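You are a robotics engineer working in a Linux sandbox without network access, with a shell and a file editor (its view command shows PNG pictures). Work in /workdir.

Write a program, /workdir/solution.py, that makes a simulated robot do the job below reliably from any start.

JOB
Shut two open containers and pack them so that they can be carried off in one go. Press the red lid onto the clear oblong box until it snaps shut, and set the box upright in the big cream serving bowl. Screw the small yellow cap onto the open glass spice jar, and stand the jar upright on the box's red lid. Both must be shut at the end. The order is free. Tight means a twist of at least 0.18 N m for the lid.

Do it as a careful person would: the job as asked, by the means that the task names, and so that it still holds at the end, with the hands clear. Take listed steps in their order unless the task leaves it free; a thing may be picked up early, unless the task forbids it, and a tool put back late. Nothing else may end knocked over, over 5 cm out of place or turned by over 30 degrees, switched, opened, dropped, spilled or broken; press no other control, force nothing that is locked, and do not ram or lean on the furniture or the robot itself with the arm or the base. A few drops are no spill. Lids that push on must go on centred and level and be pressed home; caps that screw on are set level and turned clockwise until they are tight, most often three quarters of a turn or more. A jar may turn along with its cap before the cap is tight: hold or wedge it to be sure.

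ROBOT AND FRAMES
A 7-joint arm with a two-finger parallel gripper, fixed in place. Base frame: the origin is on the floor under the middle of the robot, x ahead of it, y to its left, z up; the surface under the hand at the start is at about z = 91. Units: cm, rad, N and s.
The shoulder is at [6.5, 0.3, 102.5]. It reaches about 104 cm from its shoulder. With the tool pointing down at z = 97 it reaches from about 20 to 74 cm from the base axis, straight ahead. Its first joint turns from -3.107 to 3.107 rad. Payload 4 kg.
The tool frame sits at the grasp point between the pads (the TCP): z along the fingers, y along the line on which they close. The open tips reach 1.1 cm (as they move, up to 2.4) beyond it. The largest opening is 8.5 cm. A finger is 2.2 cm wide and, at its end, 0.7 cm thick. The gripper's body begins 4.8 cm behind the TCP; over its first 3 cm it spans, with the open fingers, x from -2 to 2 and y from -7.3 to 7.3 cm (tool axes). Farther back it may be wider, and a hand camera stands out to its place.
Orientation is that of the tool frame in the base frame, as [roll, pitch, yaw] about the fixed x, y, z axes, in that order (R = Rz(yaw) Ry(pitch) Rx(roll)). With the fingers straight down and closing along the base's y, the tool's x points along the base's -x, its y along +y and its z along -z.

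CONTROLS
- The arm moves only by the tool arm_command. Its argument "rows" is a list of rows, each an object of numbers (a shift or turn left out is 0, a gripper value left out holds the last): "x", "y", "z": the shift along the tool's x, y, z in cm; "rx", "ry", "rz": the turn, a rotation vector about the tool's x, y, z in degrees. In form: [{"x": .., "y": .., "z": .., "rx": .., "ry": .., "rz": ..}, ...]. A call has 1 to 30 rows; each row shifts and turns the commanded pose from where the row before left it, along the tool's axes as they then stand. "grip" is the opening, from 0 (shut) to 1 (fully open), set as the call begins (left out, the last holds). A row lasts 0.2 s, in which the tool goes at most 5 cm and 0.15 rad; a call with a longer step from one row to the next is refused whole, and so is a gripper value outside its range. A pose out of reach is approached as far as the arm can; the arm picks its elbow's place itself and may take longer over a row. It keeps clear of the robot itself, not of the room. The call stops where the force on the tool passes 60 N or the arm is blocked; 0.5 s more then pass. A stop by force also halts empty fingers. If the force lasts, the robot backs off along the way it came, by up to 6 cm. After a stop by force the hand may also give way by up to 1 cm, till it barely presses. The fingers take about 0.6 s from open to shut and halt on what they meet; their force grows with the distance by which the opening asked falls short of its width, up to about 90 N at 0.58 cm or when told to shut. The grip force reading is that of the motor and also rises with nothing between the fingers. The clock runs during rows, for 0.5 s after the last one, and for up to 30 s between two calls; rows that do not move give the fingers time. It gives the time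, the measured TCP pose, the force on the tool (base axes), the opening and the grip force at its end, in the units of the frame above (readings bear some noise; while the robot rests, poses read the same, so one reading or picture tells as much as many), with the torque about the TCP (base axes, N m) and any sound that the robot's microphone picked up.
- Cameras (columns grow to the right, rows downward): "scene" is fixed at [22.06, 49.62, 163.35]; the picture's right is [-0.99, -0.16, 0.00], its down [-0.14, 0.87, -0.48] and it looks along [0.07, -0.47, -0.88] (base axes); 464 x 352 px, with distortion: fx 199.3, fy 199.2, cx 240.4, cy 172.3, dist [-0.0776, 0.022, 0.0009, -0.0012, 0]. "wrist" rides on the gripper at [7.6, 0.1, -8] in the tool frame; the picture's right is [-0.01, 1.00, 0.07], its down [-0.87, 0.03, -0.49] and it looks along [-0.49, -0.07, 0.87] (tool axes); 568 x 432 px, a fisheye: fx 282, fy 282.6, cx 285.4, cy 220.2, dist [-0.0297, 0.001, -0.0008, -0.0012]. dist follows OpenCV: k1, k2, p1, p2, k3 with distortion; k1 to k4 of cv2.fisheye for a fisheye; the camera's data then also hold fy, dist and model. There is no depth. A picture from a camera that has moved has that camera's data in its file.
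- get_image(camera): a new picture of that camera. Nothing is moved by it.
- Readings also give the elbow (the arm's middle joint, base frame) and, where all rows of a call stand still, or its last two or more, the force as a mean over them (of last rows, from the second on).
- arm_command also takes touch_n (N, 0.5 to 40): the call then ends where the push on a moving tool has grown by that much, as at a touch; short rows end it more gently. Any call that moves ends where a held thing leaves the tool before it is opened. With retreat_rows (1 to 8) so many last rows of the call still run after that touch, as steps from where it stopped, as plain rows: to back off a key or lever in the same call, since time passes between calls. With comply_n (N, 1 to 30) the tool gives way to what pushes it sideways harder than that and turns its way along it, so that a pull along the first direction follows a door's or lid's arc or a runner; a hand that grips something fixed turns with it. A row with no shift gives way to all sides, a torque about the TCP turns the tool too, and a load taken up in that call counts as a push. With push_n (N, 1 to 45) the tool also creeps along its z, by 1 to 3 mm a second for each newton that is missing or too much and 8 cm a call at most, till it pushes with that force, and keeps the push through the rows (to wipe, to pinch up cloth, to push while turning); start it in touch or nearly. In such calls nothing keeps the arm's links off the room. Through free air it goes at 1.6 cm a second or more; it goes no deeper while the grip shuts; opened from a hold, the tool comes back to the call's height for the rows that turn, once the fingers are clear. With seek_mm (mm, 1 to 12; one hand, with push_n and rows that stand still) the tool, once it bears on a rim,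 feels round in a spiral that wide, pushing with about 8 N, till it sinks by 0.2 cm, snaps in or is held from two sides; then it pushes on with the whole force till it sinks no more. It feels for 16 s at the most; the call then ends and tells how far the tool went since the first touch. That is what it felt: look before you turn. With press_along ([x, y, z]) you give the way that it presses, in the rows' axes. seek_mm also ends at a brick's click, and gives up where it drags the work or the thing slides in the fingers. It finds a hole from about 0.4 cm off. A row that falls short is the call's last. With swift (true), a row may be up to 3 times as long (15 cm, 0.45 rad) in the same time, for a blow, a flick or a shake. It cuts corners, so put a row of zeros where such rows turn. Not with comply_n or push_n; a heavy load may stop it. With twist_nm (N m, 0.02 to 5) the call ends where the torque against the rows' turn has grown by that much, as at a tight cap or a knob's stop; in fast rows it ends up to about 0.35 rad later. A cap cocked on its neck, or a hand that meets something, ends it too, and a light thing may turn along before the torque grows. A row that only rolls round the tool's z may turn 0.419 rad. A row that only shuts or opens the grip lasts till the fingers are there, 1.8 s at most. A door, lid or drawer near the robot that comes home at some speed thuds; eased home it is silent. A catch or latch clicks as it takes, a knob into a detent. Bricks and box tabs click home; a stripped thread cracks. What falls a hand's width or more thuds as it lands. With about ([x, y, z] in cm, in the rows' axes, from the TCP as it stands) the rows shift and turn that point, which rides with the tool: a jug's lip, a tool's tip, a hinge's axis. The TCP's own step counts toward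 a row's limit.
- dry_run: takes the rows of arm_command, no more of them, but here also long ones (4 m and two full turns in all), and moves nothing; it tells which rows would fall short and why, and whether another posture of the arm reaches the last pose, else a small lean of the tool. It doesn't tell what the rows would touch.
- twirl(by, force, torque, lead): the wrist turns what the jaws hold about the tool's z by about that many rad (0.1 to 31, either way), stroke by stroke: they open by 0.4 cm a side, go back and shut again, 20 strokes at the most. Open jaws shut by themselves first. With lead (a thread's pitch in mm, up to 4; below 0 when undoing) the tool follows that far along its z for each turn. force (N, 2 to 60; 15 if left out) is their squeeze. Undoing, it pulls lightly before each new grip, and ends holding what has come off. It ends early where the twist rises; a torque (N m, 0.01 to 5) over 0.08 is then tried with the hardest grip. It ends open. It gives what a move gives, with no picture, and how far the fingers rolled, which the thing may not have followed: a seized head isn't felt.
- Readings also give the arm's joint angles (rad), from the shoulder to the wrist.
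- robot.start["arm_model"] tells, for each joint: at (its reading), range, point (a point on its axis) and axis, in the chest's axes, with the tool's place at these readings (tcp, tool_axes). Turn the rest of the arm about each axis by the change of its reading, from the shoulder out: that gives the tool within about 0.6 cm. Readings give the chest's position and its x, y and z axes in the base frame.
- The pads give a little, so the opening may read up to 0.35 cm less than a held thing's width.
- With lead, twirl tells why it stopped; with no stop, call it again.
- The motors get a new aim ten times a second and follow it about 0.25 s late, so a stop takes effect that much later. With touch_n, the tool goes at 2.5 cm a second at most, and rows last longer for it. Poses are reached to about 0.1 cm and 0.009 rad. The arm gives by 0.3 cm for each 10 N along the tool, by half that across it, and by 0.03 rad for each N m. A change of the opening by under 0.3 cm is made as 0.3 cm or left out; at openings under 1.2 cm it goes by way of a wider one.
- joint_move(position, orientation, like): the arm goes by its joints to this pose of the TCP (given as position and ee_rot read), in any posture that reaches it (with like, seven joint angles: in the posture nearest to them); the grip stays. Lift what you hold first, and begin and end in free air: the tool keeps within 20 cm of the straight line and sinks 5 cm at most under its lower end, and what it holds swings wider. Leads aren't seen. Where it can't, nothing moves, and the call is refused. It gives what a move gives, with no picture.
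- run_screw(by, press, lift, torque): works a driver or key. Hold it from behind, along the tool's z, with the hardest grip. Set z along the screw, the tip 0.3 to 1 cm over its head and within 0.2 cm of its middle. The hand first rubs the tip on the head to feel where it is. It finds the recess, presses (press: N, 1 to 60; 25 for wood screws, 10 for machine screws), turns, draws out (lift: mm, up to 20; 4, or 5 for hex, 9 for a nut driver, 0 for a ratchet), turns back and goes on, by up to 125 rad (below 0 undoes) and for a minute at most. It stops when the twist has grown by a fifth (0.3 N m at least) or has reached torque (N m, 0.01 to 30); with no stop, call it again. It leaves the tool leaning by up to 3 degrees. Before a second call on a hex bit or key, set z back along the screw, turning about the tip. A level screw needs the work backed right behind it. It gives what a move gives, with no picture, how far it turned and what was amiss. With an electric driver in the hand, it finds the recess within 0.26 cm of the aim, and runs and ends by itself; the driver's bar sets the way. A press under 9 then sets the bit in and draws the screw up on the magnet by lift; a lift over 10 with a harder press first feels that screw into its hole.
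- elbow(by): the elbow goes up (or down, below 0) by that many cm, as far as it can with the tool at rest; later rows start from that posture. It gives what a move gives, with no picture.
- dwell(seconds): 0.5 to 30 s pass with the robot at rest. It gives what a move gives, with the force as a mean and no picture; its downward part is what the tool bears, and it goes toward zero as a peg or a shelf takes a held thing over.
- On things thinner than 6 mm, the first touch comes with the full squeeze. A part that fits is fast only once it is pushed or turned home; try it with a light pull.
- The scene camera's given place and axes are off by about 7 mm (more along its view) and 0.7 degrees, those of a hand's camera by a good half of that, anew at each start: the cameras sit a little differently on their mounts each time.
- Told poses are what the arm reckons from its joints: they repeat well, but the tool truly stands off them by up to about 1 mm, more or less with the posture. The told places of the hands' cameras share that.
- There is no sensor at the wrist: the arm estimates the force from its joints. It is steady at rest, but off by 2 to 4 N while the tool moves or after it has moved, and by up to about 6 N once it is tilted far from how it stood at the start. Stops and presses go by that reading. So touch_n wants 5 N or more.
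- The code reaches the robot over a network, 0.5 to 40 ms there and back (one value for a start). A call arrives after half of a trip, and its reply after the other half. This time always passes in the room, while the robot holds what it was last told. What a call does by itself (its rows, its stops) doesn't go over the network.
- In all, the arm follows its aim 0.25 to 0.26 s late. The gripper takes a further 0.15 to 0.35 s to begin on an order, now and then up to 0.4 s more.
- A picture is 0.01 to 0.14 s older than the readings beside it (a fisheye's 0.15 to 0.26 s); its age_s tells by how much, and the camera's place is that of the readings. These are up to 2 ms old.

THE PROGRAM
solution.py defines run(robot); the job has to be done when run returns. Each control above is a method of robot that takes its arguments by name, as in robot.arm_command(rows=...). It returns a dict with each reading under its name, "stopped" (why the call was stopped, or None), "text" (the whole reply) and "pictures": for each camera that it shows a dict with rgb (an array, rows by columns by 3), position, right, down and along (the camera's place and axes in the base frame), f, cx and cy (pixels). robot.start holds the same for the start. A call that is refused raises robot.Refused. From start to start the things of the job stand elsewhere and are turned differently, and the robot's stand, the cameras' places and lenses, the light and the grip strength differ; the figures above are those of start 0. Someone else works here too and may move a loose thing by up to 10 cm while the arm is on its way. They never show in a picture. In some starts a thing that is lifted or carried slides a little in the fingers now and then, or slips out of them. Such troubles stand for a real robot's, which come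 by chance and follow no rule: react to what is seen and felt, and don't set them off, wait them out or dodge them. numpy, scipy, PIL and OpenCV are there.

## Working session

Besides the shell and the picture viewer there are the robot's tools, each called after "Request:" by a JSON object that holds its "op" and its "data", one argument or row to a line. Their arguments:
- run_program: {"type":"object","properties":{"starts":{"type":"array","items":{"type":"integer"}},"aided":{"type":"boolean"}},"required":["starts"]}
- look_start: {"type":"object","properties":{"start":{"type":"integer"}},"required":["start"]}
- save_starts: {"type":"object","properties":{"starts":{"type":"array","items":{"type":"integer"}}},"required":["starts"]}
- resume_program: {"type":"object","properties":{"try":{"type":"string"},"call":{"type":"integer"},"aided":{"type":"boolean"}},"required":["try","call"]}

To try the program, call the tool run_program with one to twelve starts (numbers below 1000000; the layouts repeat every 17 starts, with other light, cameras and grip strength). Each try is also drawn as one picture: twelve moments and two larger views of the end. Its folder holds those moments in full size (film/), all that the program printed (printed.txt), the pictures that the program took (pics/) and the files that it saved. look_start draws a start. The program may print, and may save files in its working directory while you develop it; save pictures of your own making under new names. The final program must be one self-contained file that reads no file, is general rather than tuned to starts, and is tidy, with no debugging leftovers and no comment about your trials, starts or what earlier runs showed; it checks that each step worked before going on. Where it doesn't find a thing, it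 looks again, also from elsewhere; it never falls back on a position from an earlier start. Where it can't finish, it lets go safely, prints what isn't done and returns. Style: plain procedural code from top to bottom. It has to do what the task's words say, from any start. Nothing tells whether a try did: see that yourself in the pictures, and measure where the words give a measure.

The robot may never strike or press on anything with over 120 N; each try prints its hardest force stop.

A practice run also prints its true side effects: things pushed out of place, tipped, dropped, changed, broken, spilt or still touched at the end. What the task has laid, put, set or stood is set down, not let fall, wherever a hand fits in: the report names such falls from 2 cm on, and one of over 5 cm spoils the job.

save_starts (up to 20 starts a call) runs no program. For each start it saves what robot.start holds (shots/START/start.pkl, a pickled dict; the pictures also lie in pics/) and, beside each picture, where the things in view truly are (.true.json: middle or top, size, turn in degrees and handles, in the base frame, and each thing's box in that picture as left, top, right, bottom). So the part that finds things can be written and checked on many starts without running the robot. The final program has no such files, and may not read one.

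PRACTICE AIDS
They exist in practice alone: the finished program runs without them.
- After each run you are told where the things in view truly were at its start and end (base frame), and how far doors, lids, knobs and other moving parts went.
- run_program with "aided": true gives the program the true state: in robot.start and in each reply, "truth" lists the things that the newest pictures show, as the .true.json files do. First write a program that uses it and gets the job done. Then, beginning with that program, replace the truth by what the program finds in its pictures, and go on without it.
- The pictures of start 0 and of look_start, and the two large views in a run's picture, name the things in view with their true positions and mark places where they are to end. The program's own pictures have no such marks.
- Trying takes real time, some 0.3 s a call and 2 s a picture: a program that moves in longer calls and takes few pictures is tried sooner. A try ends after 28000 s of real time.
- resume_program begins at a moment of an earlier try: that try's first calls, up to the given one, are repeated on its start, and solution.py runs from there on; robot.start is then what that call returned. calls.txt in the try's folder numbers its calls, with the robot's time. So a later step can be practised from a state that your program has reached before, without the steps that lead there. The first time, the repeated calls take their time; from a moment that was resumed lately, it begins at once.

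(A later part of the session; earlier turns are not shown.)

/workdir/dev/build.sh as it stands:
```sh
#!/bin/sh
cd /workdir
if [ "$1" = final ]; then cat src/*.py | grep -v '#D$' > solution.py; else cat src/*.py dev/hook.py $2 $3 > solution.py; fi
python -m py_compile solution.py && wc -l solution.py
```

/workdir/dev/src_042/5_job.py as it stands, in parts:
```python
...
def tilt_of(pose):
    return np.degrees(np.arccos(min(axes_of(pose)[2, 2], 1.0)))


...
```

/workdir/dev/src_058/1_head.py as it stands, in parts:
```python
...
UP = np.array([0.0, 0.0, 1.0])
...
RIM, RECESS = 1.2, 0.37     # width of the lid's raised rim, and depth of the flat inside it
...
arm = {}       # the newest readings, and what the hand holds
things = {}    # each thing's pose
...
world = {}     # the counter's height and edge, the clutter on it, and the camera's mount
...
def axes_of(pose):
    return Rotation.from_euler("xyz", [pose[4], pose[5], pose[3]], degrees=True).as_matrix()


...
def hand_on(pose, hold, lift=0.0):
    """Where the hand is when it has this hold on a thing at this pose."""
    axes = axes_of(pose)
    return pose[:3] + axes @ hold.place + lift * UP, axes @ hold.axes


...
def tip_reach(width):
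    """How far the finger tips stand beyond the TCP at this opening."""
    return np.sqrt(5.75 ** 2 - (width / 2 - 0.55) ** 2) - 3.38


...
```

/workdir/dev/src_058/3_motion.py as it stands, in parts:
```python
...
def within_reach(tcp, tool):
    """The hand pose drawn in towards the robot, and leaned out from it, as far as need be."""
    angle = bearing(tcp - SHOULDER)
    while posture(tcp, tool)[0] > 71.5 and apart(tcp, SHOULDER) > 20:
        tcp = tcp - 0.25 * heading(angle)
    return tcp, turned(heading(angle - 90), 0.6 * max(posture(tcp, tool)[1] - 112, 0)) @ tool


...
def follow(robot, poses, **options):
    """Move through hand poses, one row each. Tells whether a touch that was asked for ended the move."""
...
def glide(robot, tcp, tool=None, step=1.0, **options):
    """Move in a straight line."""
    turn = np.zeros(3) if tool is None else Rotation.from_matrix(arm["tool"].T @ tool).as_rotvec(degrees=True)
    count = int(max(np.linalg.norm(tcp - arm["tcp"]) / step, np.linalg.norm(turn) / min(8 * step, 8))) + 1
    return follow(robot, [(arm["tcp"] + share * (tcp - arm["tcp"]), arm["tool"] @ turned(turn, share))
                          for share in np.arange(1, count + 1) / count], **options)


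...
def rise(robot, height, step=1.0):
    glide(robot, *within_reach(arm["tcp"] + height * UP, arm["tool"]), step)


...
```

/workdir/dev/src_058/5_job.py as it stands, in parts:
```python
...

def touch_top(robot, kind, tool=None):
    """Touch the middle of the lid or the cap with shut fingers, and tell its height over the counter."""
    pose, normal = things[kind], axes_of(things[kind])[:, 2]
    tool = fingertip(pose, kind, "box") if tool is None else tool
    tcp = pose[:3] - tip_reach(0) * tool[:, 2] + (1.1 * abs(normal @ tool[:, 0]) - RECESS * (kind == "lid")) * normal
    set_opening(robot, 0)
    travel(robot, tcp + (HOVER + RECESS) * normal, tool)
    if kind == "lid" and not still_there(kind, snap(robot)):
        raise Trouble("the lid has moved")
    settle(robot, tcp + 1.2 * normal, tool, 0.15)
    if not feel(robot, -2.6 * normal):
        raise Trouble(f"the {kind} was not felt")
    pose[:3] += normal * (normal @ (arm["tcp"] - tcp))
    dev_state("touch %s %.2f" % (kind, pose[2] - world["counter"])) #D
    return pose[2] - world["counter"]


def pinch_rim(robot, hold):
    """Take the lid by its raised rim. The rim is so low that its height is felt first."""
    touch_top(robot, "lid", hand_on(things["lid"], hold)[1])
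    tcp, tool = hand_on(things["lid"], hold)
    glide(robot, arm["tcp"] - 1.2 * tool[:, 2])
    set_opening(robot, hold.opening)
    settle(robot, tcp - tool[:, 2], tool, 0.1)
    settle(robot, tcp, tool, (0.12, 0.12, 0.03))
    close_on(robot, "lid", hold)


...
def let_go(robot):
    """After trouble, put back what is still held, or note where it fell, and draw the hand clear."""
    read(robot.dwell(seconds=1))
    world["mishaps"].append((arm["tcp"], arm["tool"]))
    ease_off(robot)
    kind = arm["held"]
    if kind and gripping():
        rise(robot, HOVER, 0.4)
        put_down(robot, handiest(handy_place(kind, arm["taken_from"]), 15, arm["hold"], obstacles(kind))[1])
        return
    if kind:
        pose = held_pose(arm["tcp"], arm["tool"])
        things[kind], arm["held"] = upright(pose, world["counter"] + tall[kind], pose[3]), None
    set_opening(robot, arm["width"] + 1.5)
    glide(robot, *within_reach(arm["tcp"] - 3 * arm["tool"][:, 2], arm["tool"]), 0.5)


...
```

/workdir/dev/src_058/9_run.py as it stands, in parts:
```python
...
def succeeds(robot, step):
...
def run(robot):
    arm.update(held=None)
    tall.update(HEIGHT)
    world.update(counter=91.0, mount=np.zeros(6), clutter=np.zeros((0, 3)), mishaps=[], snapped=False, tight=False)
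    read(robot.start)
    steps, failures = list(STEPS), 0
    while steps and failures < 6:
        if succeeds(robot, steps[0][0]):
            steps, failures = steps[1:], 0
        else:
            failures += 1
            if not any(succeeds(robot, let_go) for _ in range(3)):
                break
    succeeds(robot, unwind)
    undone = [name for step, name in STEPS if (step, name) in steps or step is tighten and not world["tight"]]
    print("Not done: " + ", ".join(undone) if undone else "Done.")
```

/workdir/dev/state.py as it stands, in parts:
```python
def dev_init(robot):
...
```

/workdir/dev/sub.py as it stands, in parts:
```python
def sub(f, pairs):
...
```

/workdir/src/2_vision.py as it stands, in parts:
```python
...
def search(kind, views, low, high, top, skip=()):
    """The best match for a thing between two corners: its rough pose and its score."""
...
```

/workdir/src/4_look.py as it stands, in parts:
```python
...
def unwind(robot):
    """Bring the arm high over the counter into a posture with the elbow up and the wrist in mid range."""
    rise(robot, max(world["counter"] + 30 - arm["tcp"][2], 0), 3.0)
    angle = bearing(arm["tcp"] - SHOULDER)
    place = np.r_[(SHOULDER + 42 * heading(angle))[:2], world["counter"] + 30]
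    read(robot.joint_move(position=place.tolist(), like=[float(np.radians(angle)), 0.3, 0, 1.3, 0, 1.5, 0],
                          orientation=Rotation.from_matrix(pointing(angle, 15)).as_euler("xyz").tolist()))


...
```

```bash
cd /workdir && cp -r src dev/src_058; grep -v "tumbled\|spot\|CHECK tilted" runs/058_start33/log.txt | sed -n '/twisted/,$p' | grep -v "refine\|choose" | cut -c1-230 | head -42; python - <<'E'
import numpy as np,glob
for f in sorted(glob.glob('runs/058*/joints.npy')):
    q=np.load(f); q=q[q[:,0]>10]
    d=np.degrees(q[:,1]-np.arctan2(q[:,9]-.3,q[:,8]-6.5))
    print(f[5:16],'max|q1|',np.abs(q[:,1]).max().round(2),'min q2',q[:,2].min(),'drift',[int(d[i]) for i in np.linspace(0,len(d)-1,16).astype(int)])
E
```

```text
  twisted t 539.3 [56.56  2.56 10.69] F [0.3, 1.9, -1.5] Mz -0.15 w 3.92 q7 -69 [-0.14 -0.15] ('box', [56.8, 6.6, 94.2], 172.0, 4) ('jar', [56.9, 5.6, 96.5], 94.0, 39) ('cap', [56.8, 2.8, 99.9], 57.0, 39) stopped in row 6: the tor
  down t 558.4 [ 61.43 -10.53  10.87] F [3.3, 0.1, -3.1] Mz 0.11 w 3.92 q7 65 [ 0.5 -0. ] ('jar', [62.1, -10.0, 95.9], -152.0, 0) ('cap', [62.1, -10.0, 100.4], 178.0, 0) stopped in row 19: the force on the tool chan
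  released t 560.9 [ 60.02 -11.44  13.76] F [-0.1, 0.9, -3.3] Mz -0.1 w 6.0 q7 65 [ 0.5 -0. ] ('jar', [62.1, -10.0, 95.9], -152.0, 0) ('cap', [62.1, -10.0, 100.4], 178.0, 0) 
  touch cap 10.39 t 585.0 [ 62.1  -10.11  12.73] F [1.1, 0.1, -1.0] Mz 0.06 w 0.0 q7 1 [-0. -0.] ('jar', [62.1, -10.0, 95.9], -152.0, 0) ('cap', [62.1, -10.0, 100.4], 178.0, 0) stopped in row 24: the force on the tool chan
  touch lid 2.73 t 622.9 [52.95 27.88  4.7 ] F [0.8, 0.2, 0.0] Mz 0.04 w 0.0 q7 -74 [-0. -0.] ('lid', [52.9, 27.9, 92.8], -42.0, 0) stopped in row 18: the force on the tool chan
   gripped lid 1.2 1.19 21.0
 #56 in hand share 0.95 lid [ 57.46  10.93 100.96] err [ 0.1  -0.26 -1.04  0.01] [8.34 0.15 0.   0.  ] tilt 8
 #56    expected lid [ 57.39  11.   101.2 ] err [ 0.02 -0.2  -0.8   0.  ] [ 7.94 -0.17  0.    0.  ] tilt 8
   SLID lid [-0.01  0.01 -0.32] tilt 5 t 651.9 w 1.19
   stage False [ 0.08 -0.49  1.54] 0.0 5 box [56.2, 7.7, 94.0] 0 1.19
  released t 654.0 [55.55  2.94 10.51] F [1.8, 0.4, -2.1] Mz -0.03 w 2.52 q7 -14 [0.01 0.01] ('box', [56.2, 7.7, 94.0], 172.0, 0) ('lid', [56.2, 7.2, 97.5], -9.0, 10) 
  touch lid 7.51 t 662.2 [56.31  7.15  9.48] F [0.8, 0.1, -0.1] Mz 0.03 w 0.0 q7 -5 [0.01 0.  ] ('box', [56.2, 7.7, 94.0], 172.0, 0) ('lid', [56.2, 7.2, 97.5], -9.0, 10) stopped in row 18: the force on the tool chan
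TROUBLE shut_box the lid lies askew on the box
  trouble t 663.3 [56.32  7.16 11.47] F [-0.2, 1.9, -1.5] Mz -0.11 w 0.0 q7 -4 [ 0.   -0.01] ('box', [56.2, 7.7, 94.0], 172.0, 0) ('lid', [56.2, 7.2, 97.5], -9.0, 10) 
  touch lid 7.38 t 691.6 [56.12  6.54  9.32] F [0.5, 0.4, 0.5] Mz -0.01 w 0.0 q7 -8 [-0.   -0.19] ('box', [56.3, 7.7, 94.0], 172.0, 0) ('lid', [56.2, 7.2, 97.5], -9.0, 10) stopped in row 17: the force on the tool chan
   gripped lid 1.2 0.99 0.6
TROUBLE shut_box the lid slipped out of the fingers
  trouble t 698.2 [56.66 10.67 10.2 ] F [1.2, 0.9, -0.3] Mz 0.03 w 0.99 q7 -13 [-0.   -0.19] ('box', [56.2, 7.6, 94.0], 171.0, 0) ('lid', [56.2, 7.1, 97.6], -8.0, 5) 
  touch lid 7.37 t 726.3 [56.11  6.39  9.32] F [1.1, 0.1, 1.8] Mz 0.05 w 0.0 q7 -6 [-0.  -0.2] ('box', [56.3, 7.7, 94.0], 172.0, 0) ('lid', [56.2, 7.1, 97.5], -8.0, 10) stopped in row 19: the force on the tool chan
   gripped lid 1.2 0.99 0.0
TROUBLE shut_box the lid slipped out of the fingers
  trouble t 732.9 [56.63 10.52 10.24] F [1.7, 1.5, -1.0] Mz 0.1 w 0.99 q7 -12 [-0.01 -0.19] ('box', [56.3, 7.6, 94.0], 171.0, 0) ('lid', [56.2, 7.0, 97.6], -8.0, 5) 
  touch lid 7.39 t 761.6 [56.2   6.62  9.33] F [0.6, 0.4, -0.2] Mz -0.02 w 0.0 q7 157 [0.   0.19] ('box', [56.3, 7.6, 94.0], 171.0, 0) ('lid', [56.3, 7.2, 97.5], -8.0, 9) stopped in row 18: the force on the tool chan
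   gripped lid 1.2 0.99 0.2
TROUBLE shut_box the lid slipped out of the fingers
  trouble t 770.5 [56.72 10.67 10.2 ] F [1.3, 0.4, -2.4] Mz 0.08 w 0.99 q7 153 [0.   0.19] ('box', [56.3, 7.5, 94.0], 171.0, 0) ('lid', [56.2, 7.1, 97.6], -8.0, 5) 
  touch lid 7.36 t 798.6 [56.12  6.12  9.31] F [2.1, 1.0, -0.6] Mz 0.07 w 0.0 q7 -5 [-0.01 -0.2 ] ('box', [56.3, 7.5, 94.0], 171.0, 0) ('lid', [56.2, 6.7, 97.5], -8.0, 10) stopped in row 18: the force on the tool chan
   gripped lid 1.2 1.19 21.1
 #70 in hand share 1.00 lid [ 55.7    2.48 101.05] err [-0.1   0.   -1.15 -0.64] [8.81 0.16 0.   0.  ] tilt 9
 #70    expected lid [ 55.61   2.64 101.22] err [ 0.01 -0.14 -0.98 -0.71] [7.88 0.11 0.   0.  ] tilt 9
   stage False [0.   0.   0.94] 0.0 0 box [56.8, 7.7, 94.0] 0 1.19
  released t 820.0 [57.44 11.88 10.45] F [1.3, -0.2, -2.8] Mz -0.09 w 2.52 q7 -21 [-0.   -0.02] ('box', [56.8, 7.7, 94.0], 171.0, 0) ('lid', [56.8, 7.7, 97.0], -9.0, 0) 
  touch lid 6.94 t 830.9 [56.89  7.66  8.91] F [0.4, 2.5, -0.9] Mz -0.02 w 0.0 q7 37 [ 0. -0.] ('box', [56.8, 7.7, 94.0], 171.0, 0) ('lid', [56.8, 7.7, 97.0], -9.0, 0) stopped in row 24: the force on the tool chan
  pressed t 833.0 [56.96  7.68  8.83] F [-3.9, 1.8, 25.7] Mz 0.03 w 0.0 q7 37 [0.01 0.01] ('box', [56.8, 7.7, 94.0], 171.0, 0) ('lid', [56.9, 7.7, 97.0], -9.0, 0) 
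   !! t 835.1 ['heard: snap']
  pressed t 835.1 [57.04  7.73  8.73] F [-5.4, 0.5, 44.1] Mz -0.03 w 0.0 q7 37 [0.01 0.02] ('box', [57.0, 7.7, 93.9], 171.0, 0) ('lid', [57.0, 7.7, 96.9], -9.0, 0) 
  touch lid 6.80 t 870.4 [56.77  7.66  8.77] F [1.1, -0.3, -1.5] Mz 0.12 w 0.0 q7 146 [-0.  0.] ('box', [56.8, 7.7, 94.0], 171.0, 0) ('lid', [56.8, 7.7, 96.9], -9.0, 0) stopped in row 21: the force on the tool chan
   gripped lid 1.2 1.19 21.9
 #77 in hand share 0.89 lid [ 50.08 -24.56 102.78] err [ 0.15 -0.1  -0.32  0.07] [0.19 0.3  0.   0.  ] tilt 0
 #77    expected lid [ 50.08 -24.44 102.99] err [ 0.09  0.   -0.11  0.03] [-0.09  0.    0.    0.  ] tilt 0
  down t 899.1 [ 48.   -28.17  11.39] F [-0.2, 0.9, -0.7] Mz 0.07 w 1.19 q7 6 [0.01 0.01] ('box', [50.2, -24.5, 96.5], -30.0, 0) ('lid', [50.1, -24.5, 99.4], 150.0, 0) ('bowl', [50.3, -24.5, 95.9], -77.0, 0) 
  released t 901.2 [ 47.94 -28.12  12.67] F [2.2, 2.8, -1.4] Mz -0.21 w 2.52 q7 6 [0.01 0.01] ('box', [50.1, -24.4, 96.4], -30.0, 2) ('lid', [50.2, -24.4, 99.3], 150.0, 2) ('bowl', [50.3, -24.4, 95.9], -77.0, 0) 
058_start21 max|q1| 0.82 min q2 -0.007 drift [-13, 1, -3, -7, -2, -18, 0, -12, 8, 0, 0, -11, -7, 14, -2, -6]
058_start27 max|q1| 0.76 min q2 -0.122 drift [-35, -1, -2, 1, -10, -11, -21, -18, -5, -4, 4, 8, 3, 4, -5, -3]
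058_start32 max|q1| 0.92 min q2 0.084 drift [-15, 5, 0, 3, -3, -1, -1, -10, 3, 8, 4, 3, 1, -3, 4, -4]
058_start33 max|q1| 0.8 min q2 -0.003 drift [-37, -17, -23, -12, -11, -9, -5, -5, -31, -4, -2, -9, -28, -7, 4, -4]
058_start34 max|q1| 1.11 min q2 -0.03 drift [-15, -3, 3, -8, -16, -3, 1, -7, -10, 21, -27, -14, -22, -8, -4, -3]
058_start35 max|q1| 0.81 min q2 0.016 drift [-14, 10, 14, 45, 4, 16, 9, 0, 13, -15, -16, -9, 8, 5, 26, -1]
058_start37 max|q1| 0.85 min q2 0.002 drift [-3, 7, 4, 11, 3, 3, -1, -2, 10, 10, 18, 10, -8, -9, -3, -3]
058_start38 max|q1| 1.04 min q2 0.08 drift [7, 7, 3, 21, 40, 15, 13, 2, 9, 15, 2, 5, -9, -4, 8, -2]
```

```bash
cd /workdir && grep -v "tumbled\|spot\|CHECK tilted\|refine" runs/058_start34/log.txt | sed -n '/t 835/,$p' | cut -c1-230 | head -50; grep -n "CHECK False" -B2 runs/058_start33/log.txt | cut -c1-200
```

```text
   SLID cap [ 1.81 -0.04 19.26] tilt 90 t 835.3 w 3.96
   !! t 835.3 ['stopped in row 5: the held thing left the tool; the commanded pose is now the measured one']
TROUBLE stow_jar stopped in row 5: the held thing left the tool; the commanded pose is now the measured one
  trouble t 835.3 [49.96  9.9  15.19] F [0.7, 0.9, -1.7] Mz 0.08 w 3.96 q7 -29 [0.51 0.  ] ('jar', [56.9, 9.5, 93.2], -82.0, 90) stopped in row 5: the held thing left the too
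   SLID cap [-0.16  2.6   0.03] tilt 90 t 836.8 w 3.96
   choose cap [3929.4, 1828.8, 747.2, 281.7, 3.8, 30.6, 5810.9, 1645.5, 265.3, 3.3]
   choose cap [4686.5, 2063.0, 761.2, 288.2, 9.0, 4.7, 6145.2, 1779.5, 272.0, 4.5]
   choose cap [4686.5, 2063.0, 761.2, 282.9, 3.8, 5.5, 6145.2, 1779.5, 269.2, 3.8]
   gripped cap 3.96 3.91 4.4
   SLID cap [-10.4   -2.78  -8.54] tilt 90 t 909.6 w 3.75
TROUBLE stow_jar the cap slipped out of the fingers
  trouble t 909.6 [61.05  8.31 11.39] F [0.5, 1.2, 1.1] Mz 0.17 w 3.75 q7 -143 [1. 0.] ('jar', [57.2, 11.2, 93.1], 90.0, 90) ('cap', [61.6, 11.2, 93.1], -90.0, 90) 
   choose cap [2684.9, 1294.7, 491.4, 31.5, 5.7, 33.8, 4168.9, 1092.7, 146.1, 7.1]
   choose cap [3442.0, 1528.9, 505.5, 38.1, 8.9, 9.6, 4506.3, 1226.7, 152.7, 10.5]
   choose cap [3442.0, 1528.9, 502.1, 32.9, 3.7, 5.3, 4504.8, 1226.7, 147.4, 5.2]
   gripped cap 4.21 4.21 12.4
   !! t 978.3 ['stopped in row 5: the held thing left the tool; the commanded pose is now the measured one']
TROUBLE stow_jar stopped in row 5: the held thing left the tool; the commanded pose is now the measured one
  trouble t 978.3 [57.98 11.21  8.02] F [1.5, -2.3, -2.6] Mz 0.23 w 3.91 q7 -15 [-0.17 -0.06] ('jar', [56.8, 8.2, 93.1], -93.0, 90) ('cap', [61.2, 8.0, 93.1], -93.0, 90) stopped in row 5: the held thing left the too
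   SLID cap [-0.12  3.6  -0.23] tilt 90 t 979.9 w 3.91
   choose cap [3883.9, 1958.1, 818.8, 314.8, 4.2, 30.9, 5722.9, 1800.1, 281.3, 6.1]
   choose cap [4641.0, 2192.3, 832.8, 321.0, 2.3, 5.3, 6057.3, 1934.1, 287.9, 4.4]
   choose cap [4641.0, 2192.3, 832.8, 317.7, 3.6, 6.8, 6055.8, 1934.1, 289.4, 5.2]
   gripped cap 4.12 4.12 21.9
  down t 1059.4 [60.74  4.53  5.87] F [0.2, 1.5, 1.1] Mz 0.19 w 4.12 q7 -131 [0.97 0.  ] ('jar', [61.1, 4.0, 96.0], -108.0, 0) ('cap', [61.1, 4.0, 100.4], -61.0, 0) stopped in row 19: the force on the tool chan
  released t 1062.7 [57.47 11.04  7.79] F [1.4, 0.2, -1.0] Mz 0.18 w 7.47 q7 -129 [0.97 0.  ] ('jar', [61.1, 4.0, 96.0], -108.0, 0) ('cap', [61.1, 4.0, 100.4], -61.0, 0) 
  touch cap 10.38 t 1084.8 [61.09  3.99 12.72] F [-3.2, -0.6, 1.2] Mz 0.34 w 0.0 q7 38 [-0. -0.] ('jar', [61.1, 4.0, 96.0], -108.0, 0) ('cap', [61.1, 4.0, 100.4], -61.0, 0) stopped in row 22: the force on the tool chan
   choose cap [0.2, 0.0, 0.5, 1.5, 3.7, 33.6, 4.2, 2.0, 2.5, 5.3]
   gripped cap 4.23 4.23 21.8
  down t 1135.6 [ 57.45 -26.89  15.58] F [0.0, 0.3, 1.7] Mz 0.3 w 4.23 q7 -1 [0.5 0. ] ('box', [57.3, -26.8, 96.5], 151.0, 1) ('jar', [57.4, -26.9, 104.8], -144.0, 1) ('lid', [57.4, -26.8, 99.4], 151.0, 1) ('cap', [57.4, -26.9, 10
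  released t 1139.0 [ 54.13 -24.93  22.06] F [0.1, -0.6, -1.8] Mz 0.23 w 7.52 q7 -2 [0.5 0. ] ('box', [57.3, -26.8, 96.5], 151.0, 1) ('jar', [57.4, -26.9, 104.8], -144.0, 1) ('lid', [57.4, -26.8, 99.4], 151.0, 1) ('cap', [57.5, -2
Done.
81-   choose wedging [0.1, 0.1, 0.1, 0.1, 0.5, 0.3, 0.4, 0.3]
82- #42 refine share 1.00 cap [ 62.33  -9.77 101.19] err [-0.56  0.12 -0.11  0.  ] [ 0.    0.   -0.11 -0.08] tilt 0
83:CHECK False cap truly unmoved
```

```bash
cd /workdir && cat > dev/rel.py <<'E'
import sys,re,glob
for pat in sys.argv[1:]:
  for r in sorted(glob.glob('/workdir/runs/'+pat)):
    out=[]
    for l in open(r+'/log.txt'):
        j=re.search(r"'jar', \[.*?\], (\S+), (\d+)\)",l); c=re.search(r"'cap', \[.*?\], (\S+), (\d+)\)",l)
        tag=l.split()[0] if l.split() else ''
        if tag=='twisted': out.append('|')
        if j and c and int(j[2])<4 and tag in('stroke','touch','down','released'): out.append(tag[0]+str(int((float(c[1])-float(j[1]))%360)))
    print(r[14:],' '.join(out))
E
python dev/rel.py '056*' '058*'
```

```text
056_start21 r331 t331 s114 s61 r61 t61 t61 | | | | r61 r61 d61 r61
056_start22 r69 t69 s209 s158 r159 t159 t159 | d159 r159 d158 r158
056_start24 r62 t62 s202 s152 r152 t152 t152 | d152 r152 d151 r152
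056_start25 r303 t303 s85 s33 r34 t34 t34 | d34 r33 d33 r33
056_start26 r334 t334 s115 s63 r64 t64 t64 | d64 r64 d63 r63
056_start27 r194 t194 s334 s283 r283 t283 t283 | d283 r283 d283 r283 d284 r284
056_start28 r67 t67 s209 s158 r158 t158 t158 | d158 r158
056_start29 r216 t216 s356 s305 r306 t305 t305 | d306 r306 d306 r306
056_start30 r232 t232 s17 s322 r322 t322 t322 | d322 r322 d322 r322
056_start31 r334 t334 s115 s64 r64 t64 t64 | d65 r65 d65 r65
058_start21 r151 t151 s293 s246 r247 t247 t247 | d241 r241 t241 d241 r241
058_start27 r195 t195 s335 s285 r285 t285 t285 | d284 r285 t285 d284 r284
058_start32 r142 t142 s284 s233 r233 t233 t233 | d232 r232 t232 d232 r232
058_start33 r241 t241 s142 s42 s330 s331 r331 t331 t331 t331 | d330 r330 t330 d331 r331
058_start34 r317 t317 s98 s47 r47 t47 t47 t47 | d48 r48 t48 d47 r47 t47 d48 r48
058_start35 r135 t135 s276 s225 r225 t225 t225 | | | d225 r225 t225 d225 r225
058_start37 r324 t324 s174 s53 s54 r54 t54 t54 | d54 r54 t54 d53 r53
058_start38 r47 t47 s188 s136 r137 t137 t137 | | d136 r137 t137 d136 r136
```

```bash
cd /workdir && python - <<'E'
import sys; sys.path.insert(0,'dev')
from sub import sub
sub('src/3_motion.py',[('''    glide(robot, *within_reach(arm["tcp"] + height * UP, arm["tool"]), step)
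''','''    lifts = np.linspace(0, height, int(abs(height) / step) + 2)[1:]
    follow(robot, [within_reach(arm["tcp"] + lift * UP, arm["tool"]) for lift in lifts])
''')])
sub('src/4_look.py',[('''arm["tcp"][2], 0), 3.0)''','''arm["tcp"][2], 0), 2.0)''')])
sub('src/5_job.py',[
('''def touch_top(robot, kind, tool=None):
    """Touch the middle of the lid or the cap with shut fingers, and tell its height over the counter."""
    pose, normal = things[kind], axes_of(things[kind])[:, 2]
''','''def touch_top(robot, kind, tool=None, aside=0.0):
    """Touch the lid or the cap with shut fingers, this far aside of its middle, and tell its height over the counter."""
    pose, (_, across, normal) = things[kind], axes_of(things[kind]).T
'''),
('''    tcp = pose[:3] - tip_reach(0) * tool[:, 2] + (1.1 * abs(normal @ tool[:, 0]) - RECESS * (kind == "lid")) * normal
''','''    place = pose[:3] + aside * across - RECESS * (kind == "lid") * normal
    tcp = place - tip_reach(0) * tool[:, 2] + 1.1 * abs(normal @ tool[:, 0]) * normal
'''),
('''    touch_top(robot, "lid", hand_on(things["lid"], hold)[1])
''','''    touch_top(robot, "lid", hand_on(things["lid"], hold)[1], -2.4 if tilt_of(things["lid"]) > 2 else 0.0)
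'''),
('''    glide(robot, *within_reach(arm["tcp"] - 3 * arm["tool"][:, 2], arm["tool"]), 0.5)
''','''    glide(robot, *within_reach(arm["tcp"] - 5 * arm["tool"][:, 2], arm["tool"]), 0.5)
'''),
])
sub('src/9_run.py',[
("failures < 6","failures < 8"),
('''                break
    succeeds(robot, unwind)
''','''                break
            succeeds(robot, unwind)
    succeeds(robot, unwind)
''')])
E
python dev/resume.py 058_start33 58; cat > dev/x13.py <<'E'

def dev_run(robot):
    T, out = dev_init(robot)
    for _ in range(4):
        if succeeds(robot, shut_box): break
        let_go(robot); unwind(robot)
    out(T["lid"]["centre"], T["lid"]["tilt"], things["lid"], world["snapped"])
E
dev/build.sh dev dev/state.py dev/x13.py
```

```text
t 671.1 None ['shut_box', 'find_lid', 'locate', 'look_at']
328 671.1 s get_image
1588 solution.py
```

Request:
{"op": "resume_program", "data": {
  "try": "058_start33",
  "call": 328,
  "aided": true
}}

```text
start 33: the program ran to its end; ended at 730 s after 32 calls; force stops 0; side effects: none; picture: runs/059_start33/film.png
truly, at the start (base frame, cm): food box middle [72.0, 3.9, 93.9], turned 149.0 degrees; serving bowl top [50.4, -24.5, 91.7], turned -77.0 degrees; cumin jar middle [71.7, -23.2, 95.9], turned -83.0 degrees; lid middle [52.9, 27.9, 92.8], turned -42.0 degrees; serving bowl middle [50.4, -24.5, 95.9], turned -77.0 degrees
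truly, at the end (base frame, cm): food box middle [56.7, 7.8, 94.0], turned 172.0 degrees; serving bowl top [50.4, -24.5, 91.7], turned -77.0 degrees; cumin jar middle [62.1, -10.0, 95.9], turned -152.0 degrees; lid middle [56.7, 7.8, 96.9], turned -8.0 degrees; pepper mill head middle [66.5, 22.5, 105.2], turned to 0.0 degrees (shut 0.0, open 360.0); lid middle [62.1, -10.0, 100.4], turned 178.0 degrees; pepper mill middle [66.5, 22.5, 96.9], turned -96.0 degrees; salt shaker middle [78.2, 15.8, 95.3], turned -99.0 degrees; potato masher middle [74.9, 37.3, 93.9], turned 104.0 degrees; serving bowl middle [50.4, -24.5, 95.9], turned -77.0 degrees; peeled avocado half middle [90.5, -10.9, 92.9]; peeled avocado half middle [87.4, -17.7, 92.8]; citrus press lever middle [97.4, -0.3, 103.9], turned to -0.0 degrees (shut 143.0, open 0.0); peeled avocado half middle [91.8, -14.6, 94.9]; slotted strainer middle [100.9, 7.1, 96.2], turned -114.0 degrees; avocado chunk middle [91.8, -18.9, 93.6]
truly, parts that move: pepper mill head turns from 0 (shut) to 360 (open) degrees: 0 at the start, 0 to 0 on the way, 0 at the end; kitchen scale tare button slides from 0 (shut) to 2 (open) mm: -0 at the start, -0 to -0 on the way, -0 at the end; citrus press lever turns from 143 (shut) to 0 (open) degrees: -0 at the start, -0 to -0 on the way, -0 at the end
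[56.7, 7.8, 96.9] 0 [ 56.88   7.76  97.58 171.31   0.     0.     0.     0.  ] True
CHECK tilted lid [56.12  7.01 97.59] 10 {'name': 'lid', 'centre': [56.2, 7.2, 97.5], 'size': [17.0, 9.8, 1.7], 'yaw': -9.0, 'tilt': 10, 'foot_top_z': [95.8, 99.1]}
end t 729.6 pictures 5 cpu 5
```

```bash
cd /workdir; dev/build.sh dev
```

```text
1571 solution.py
```

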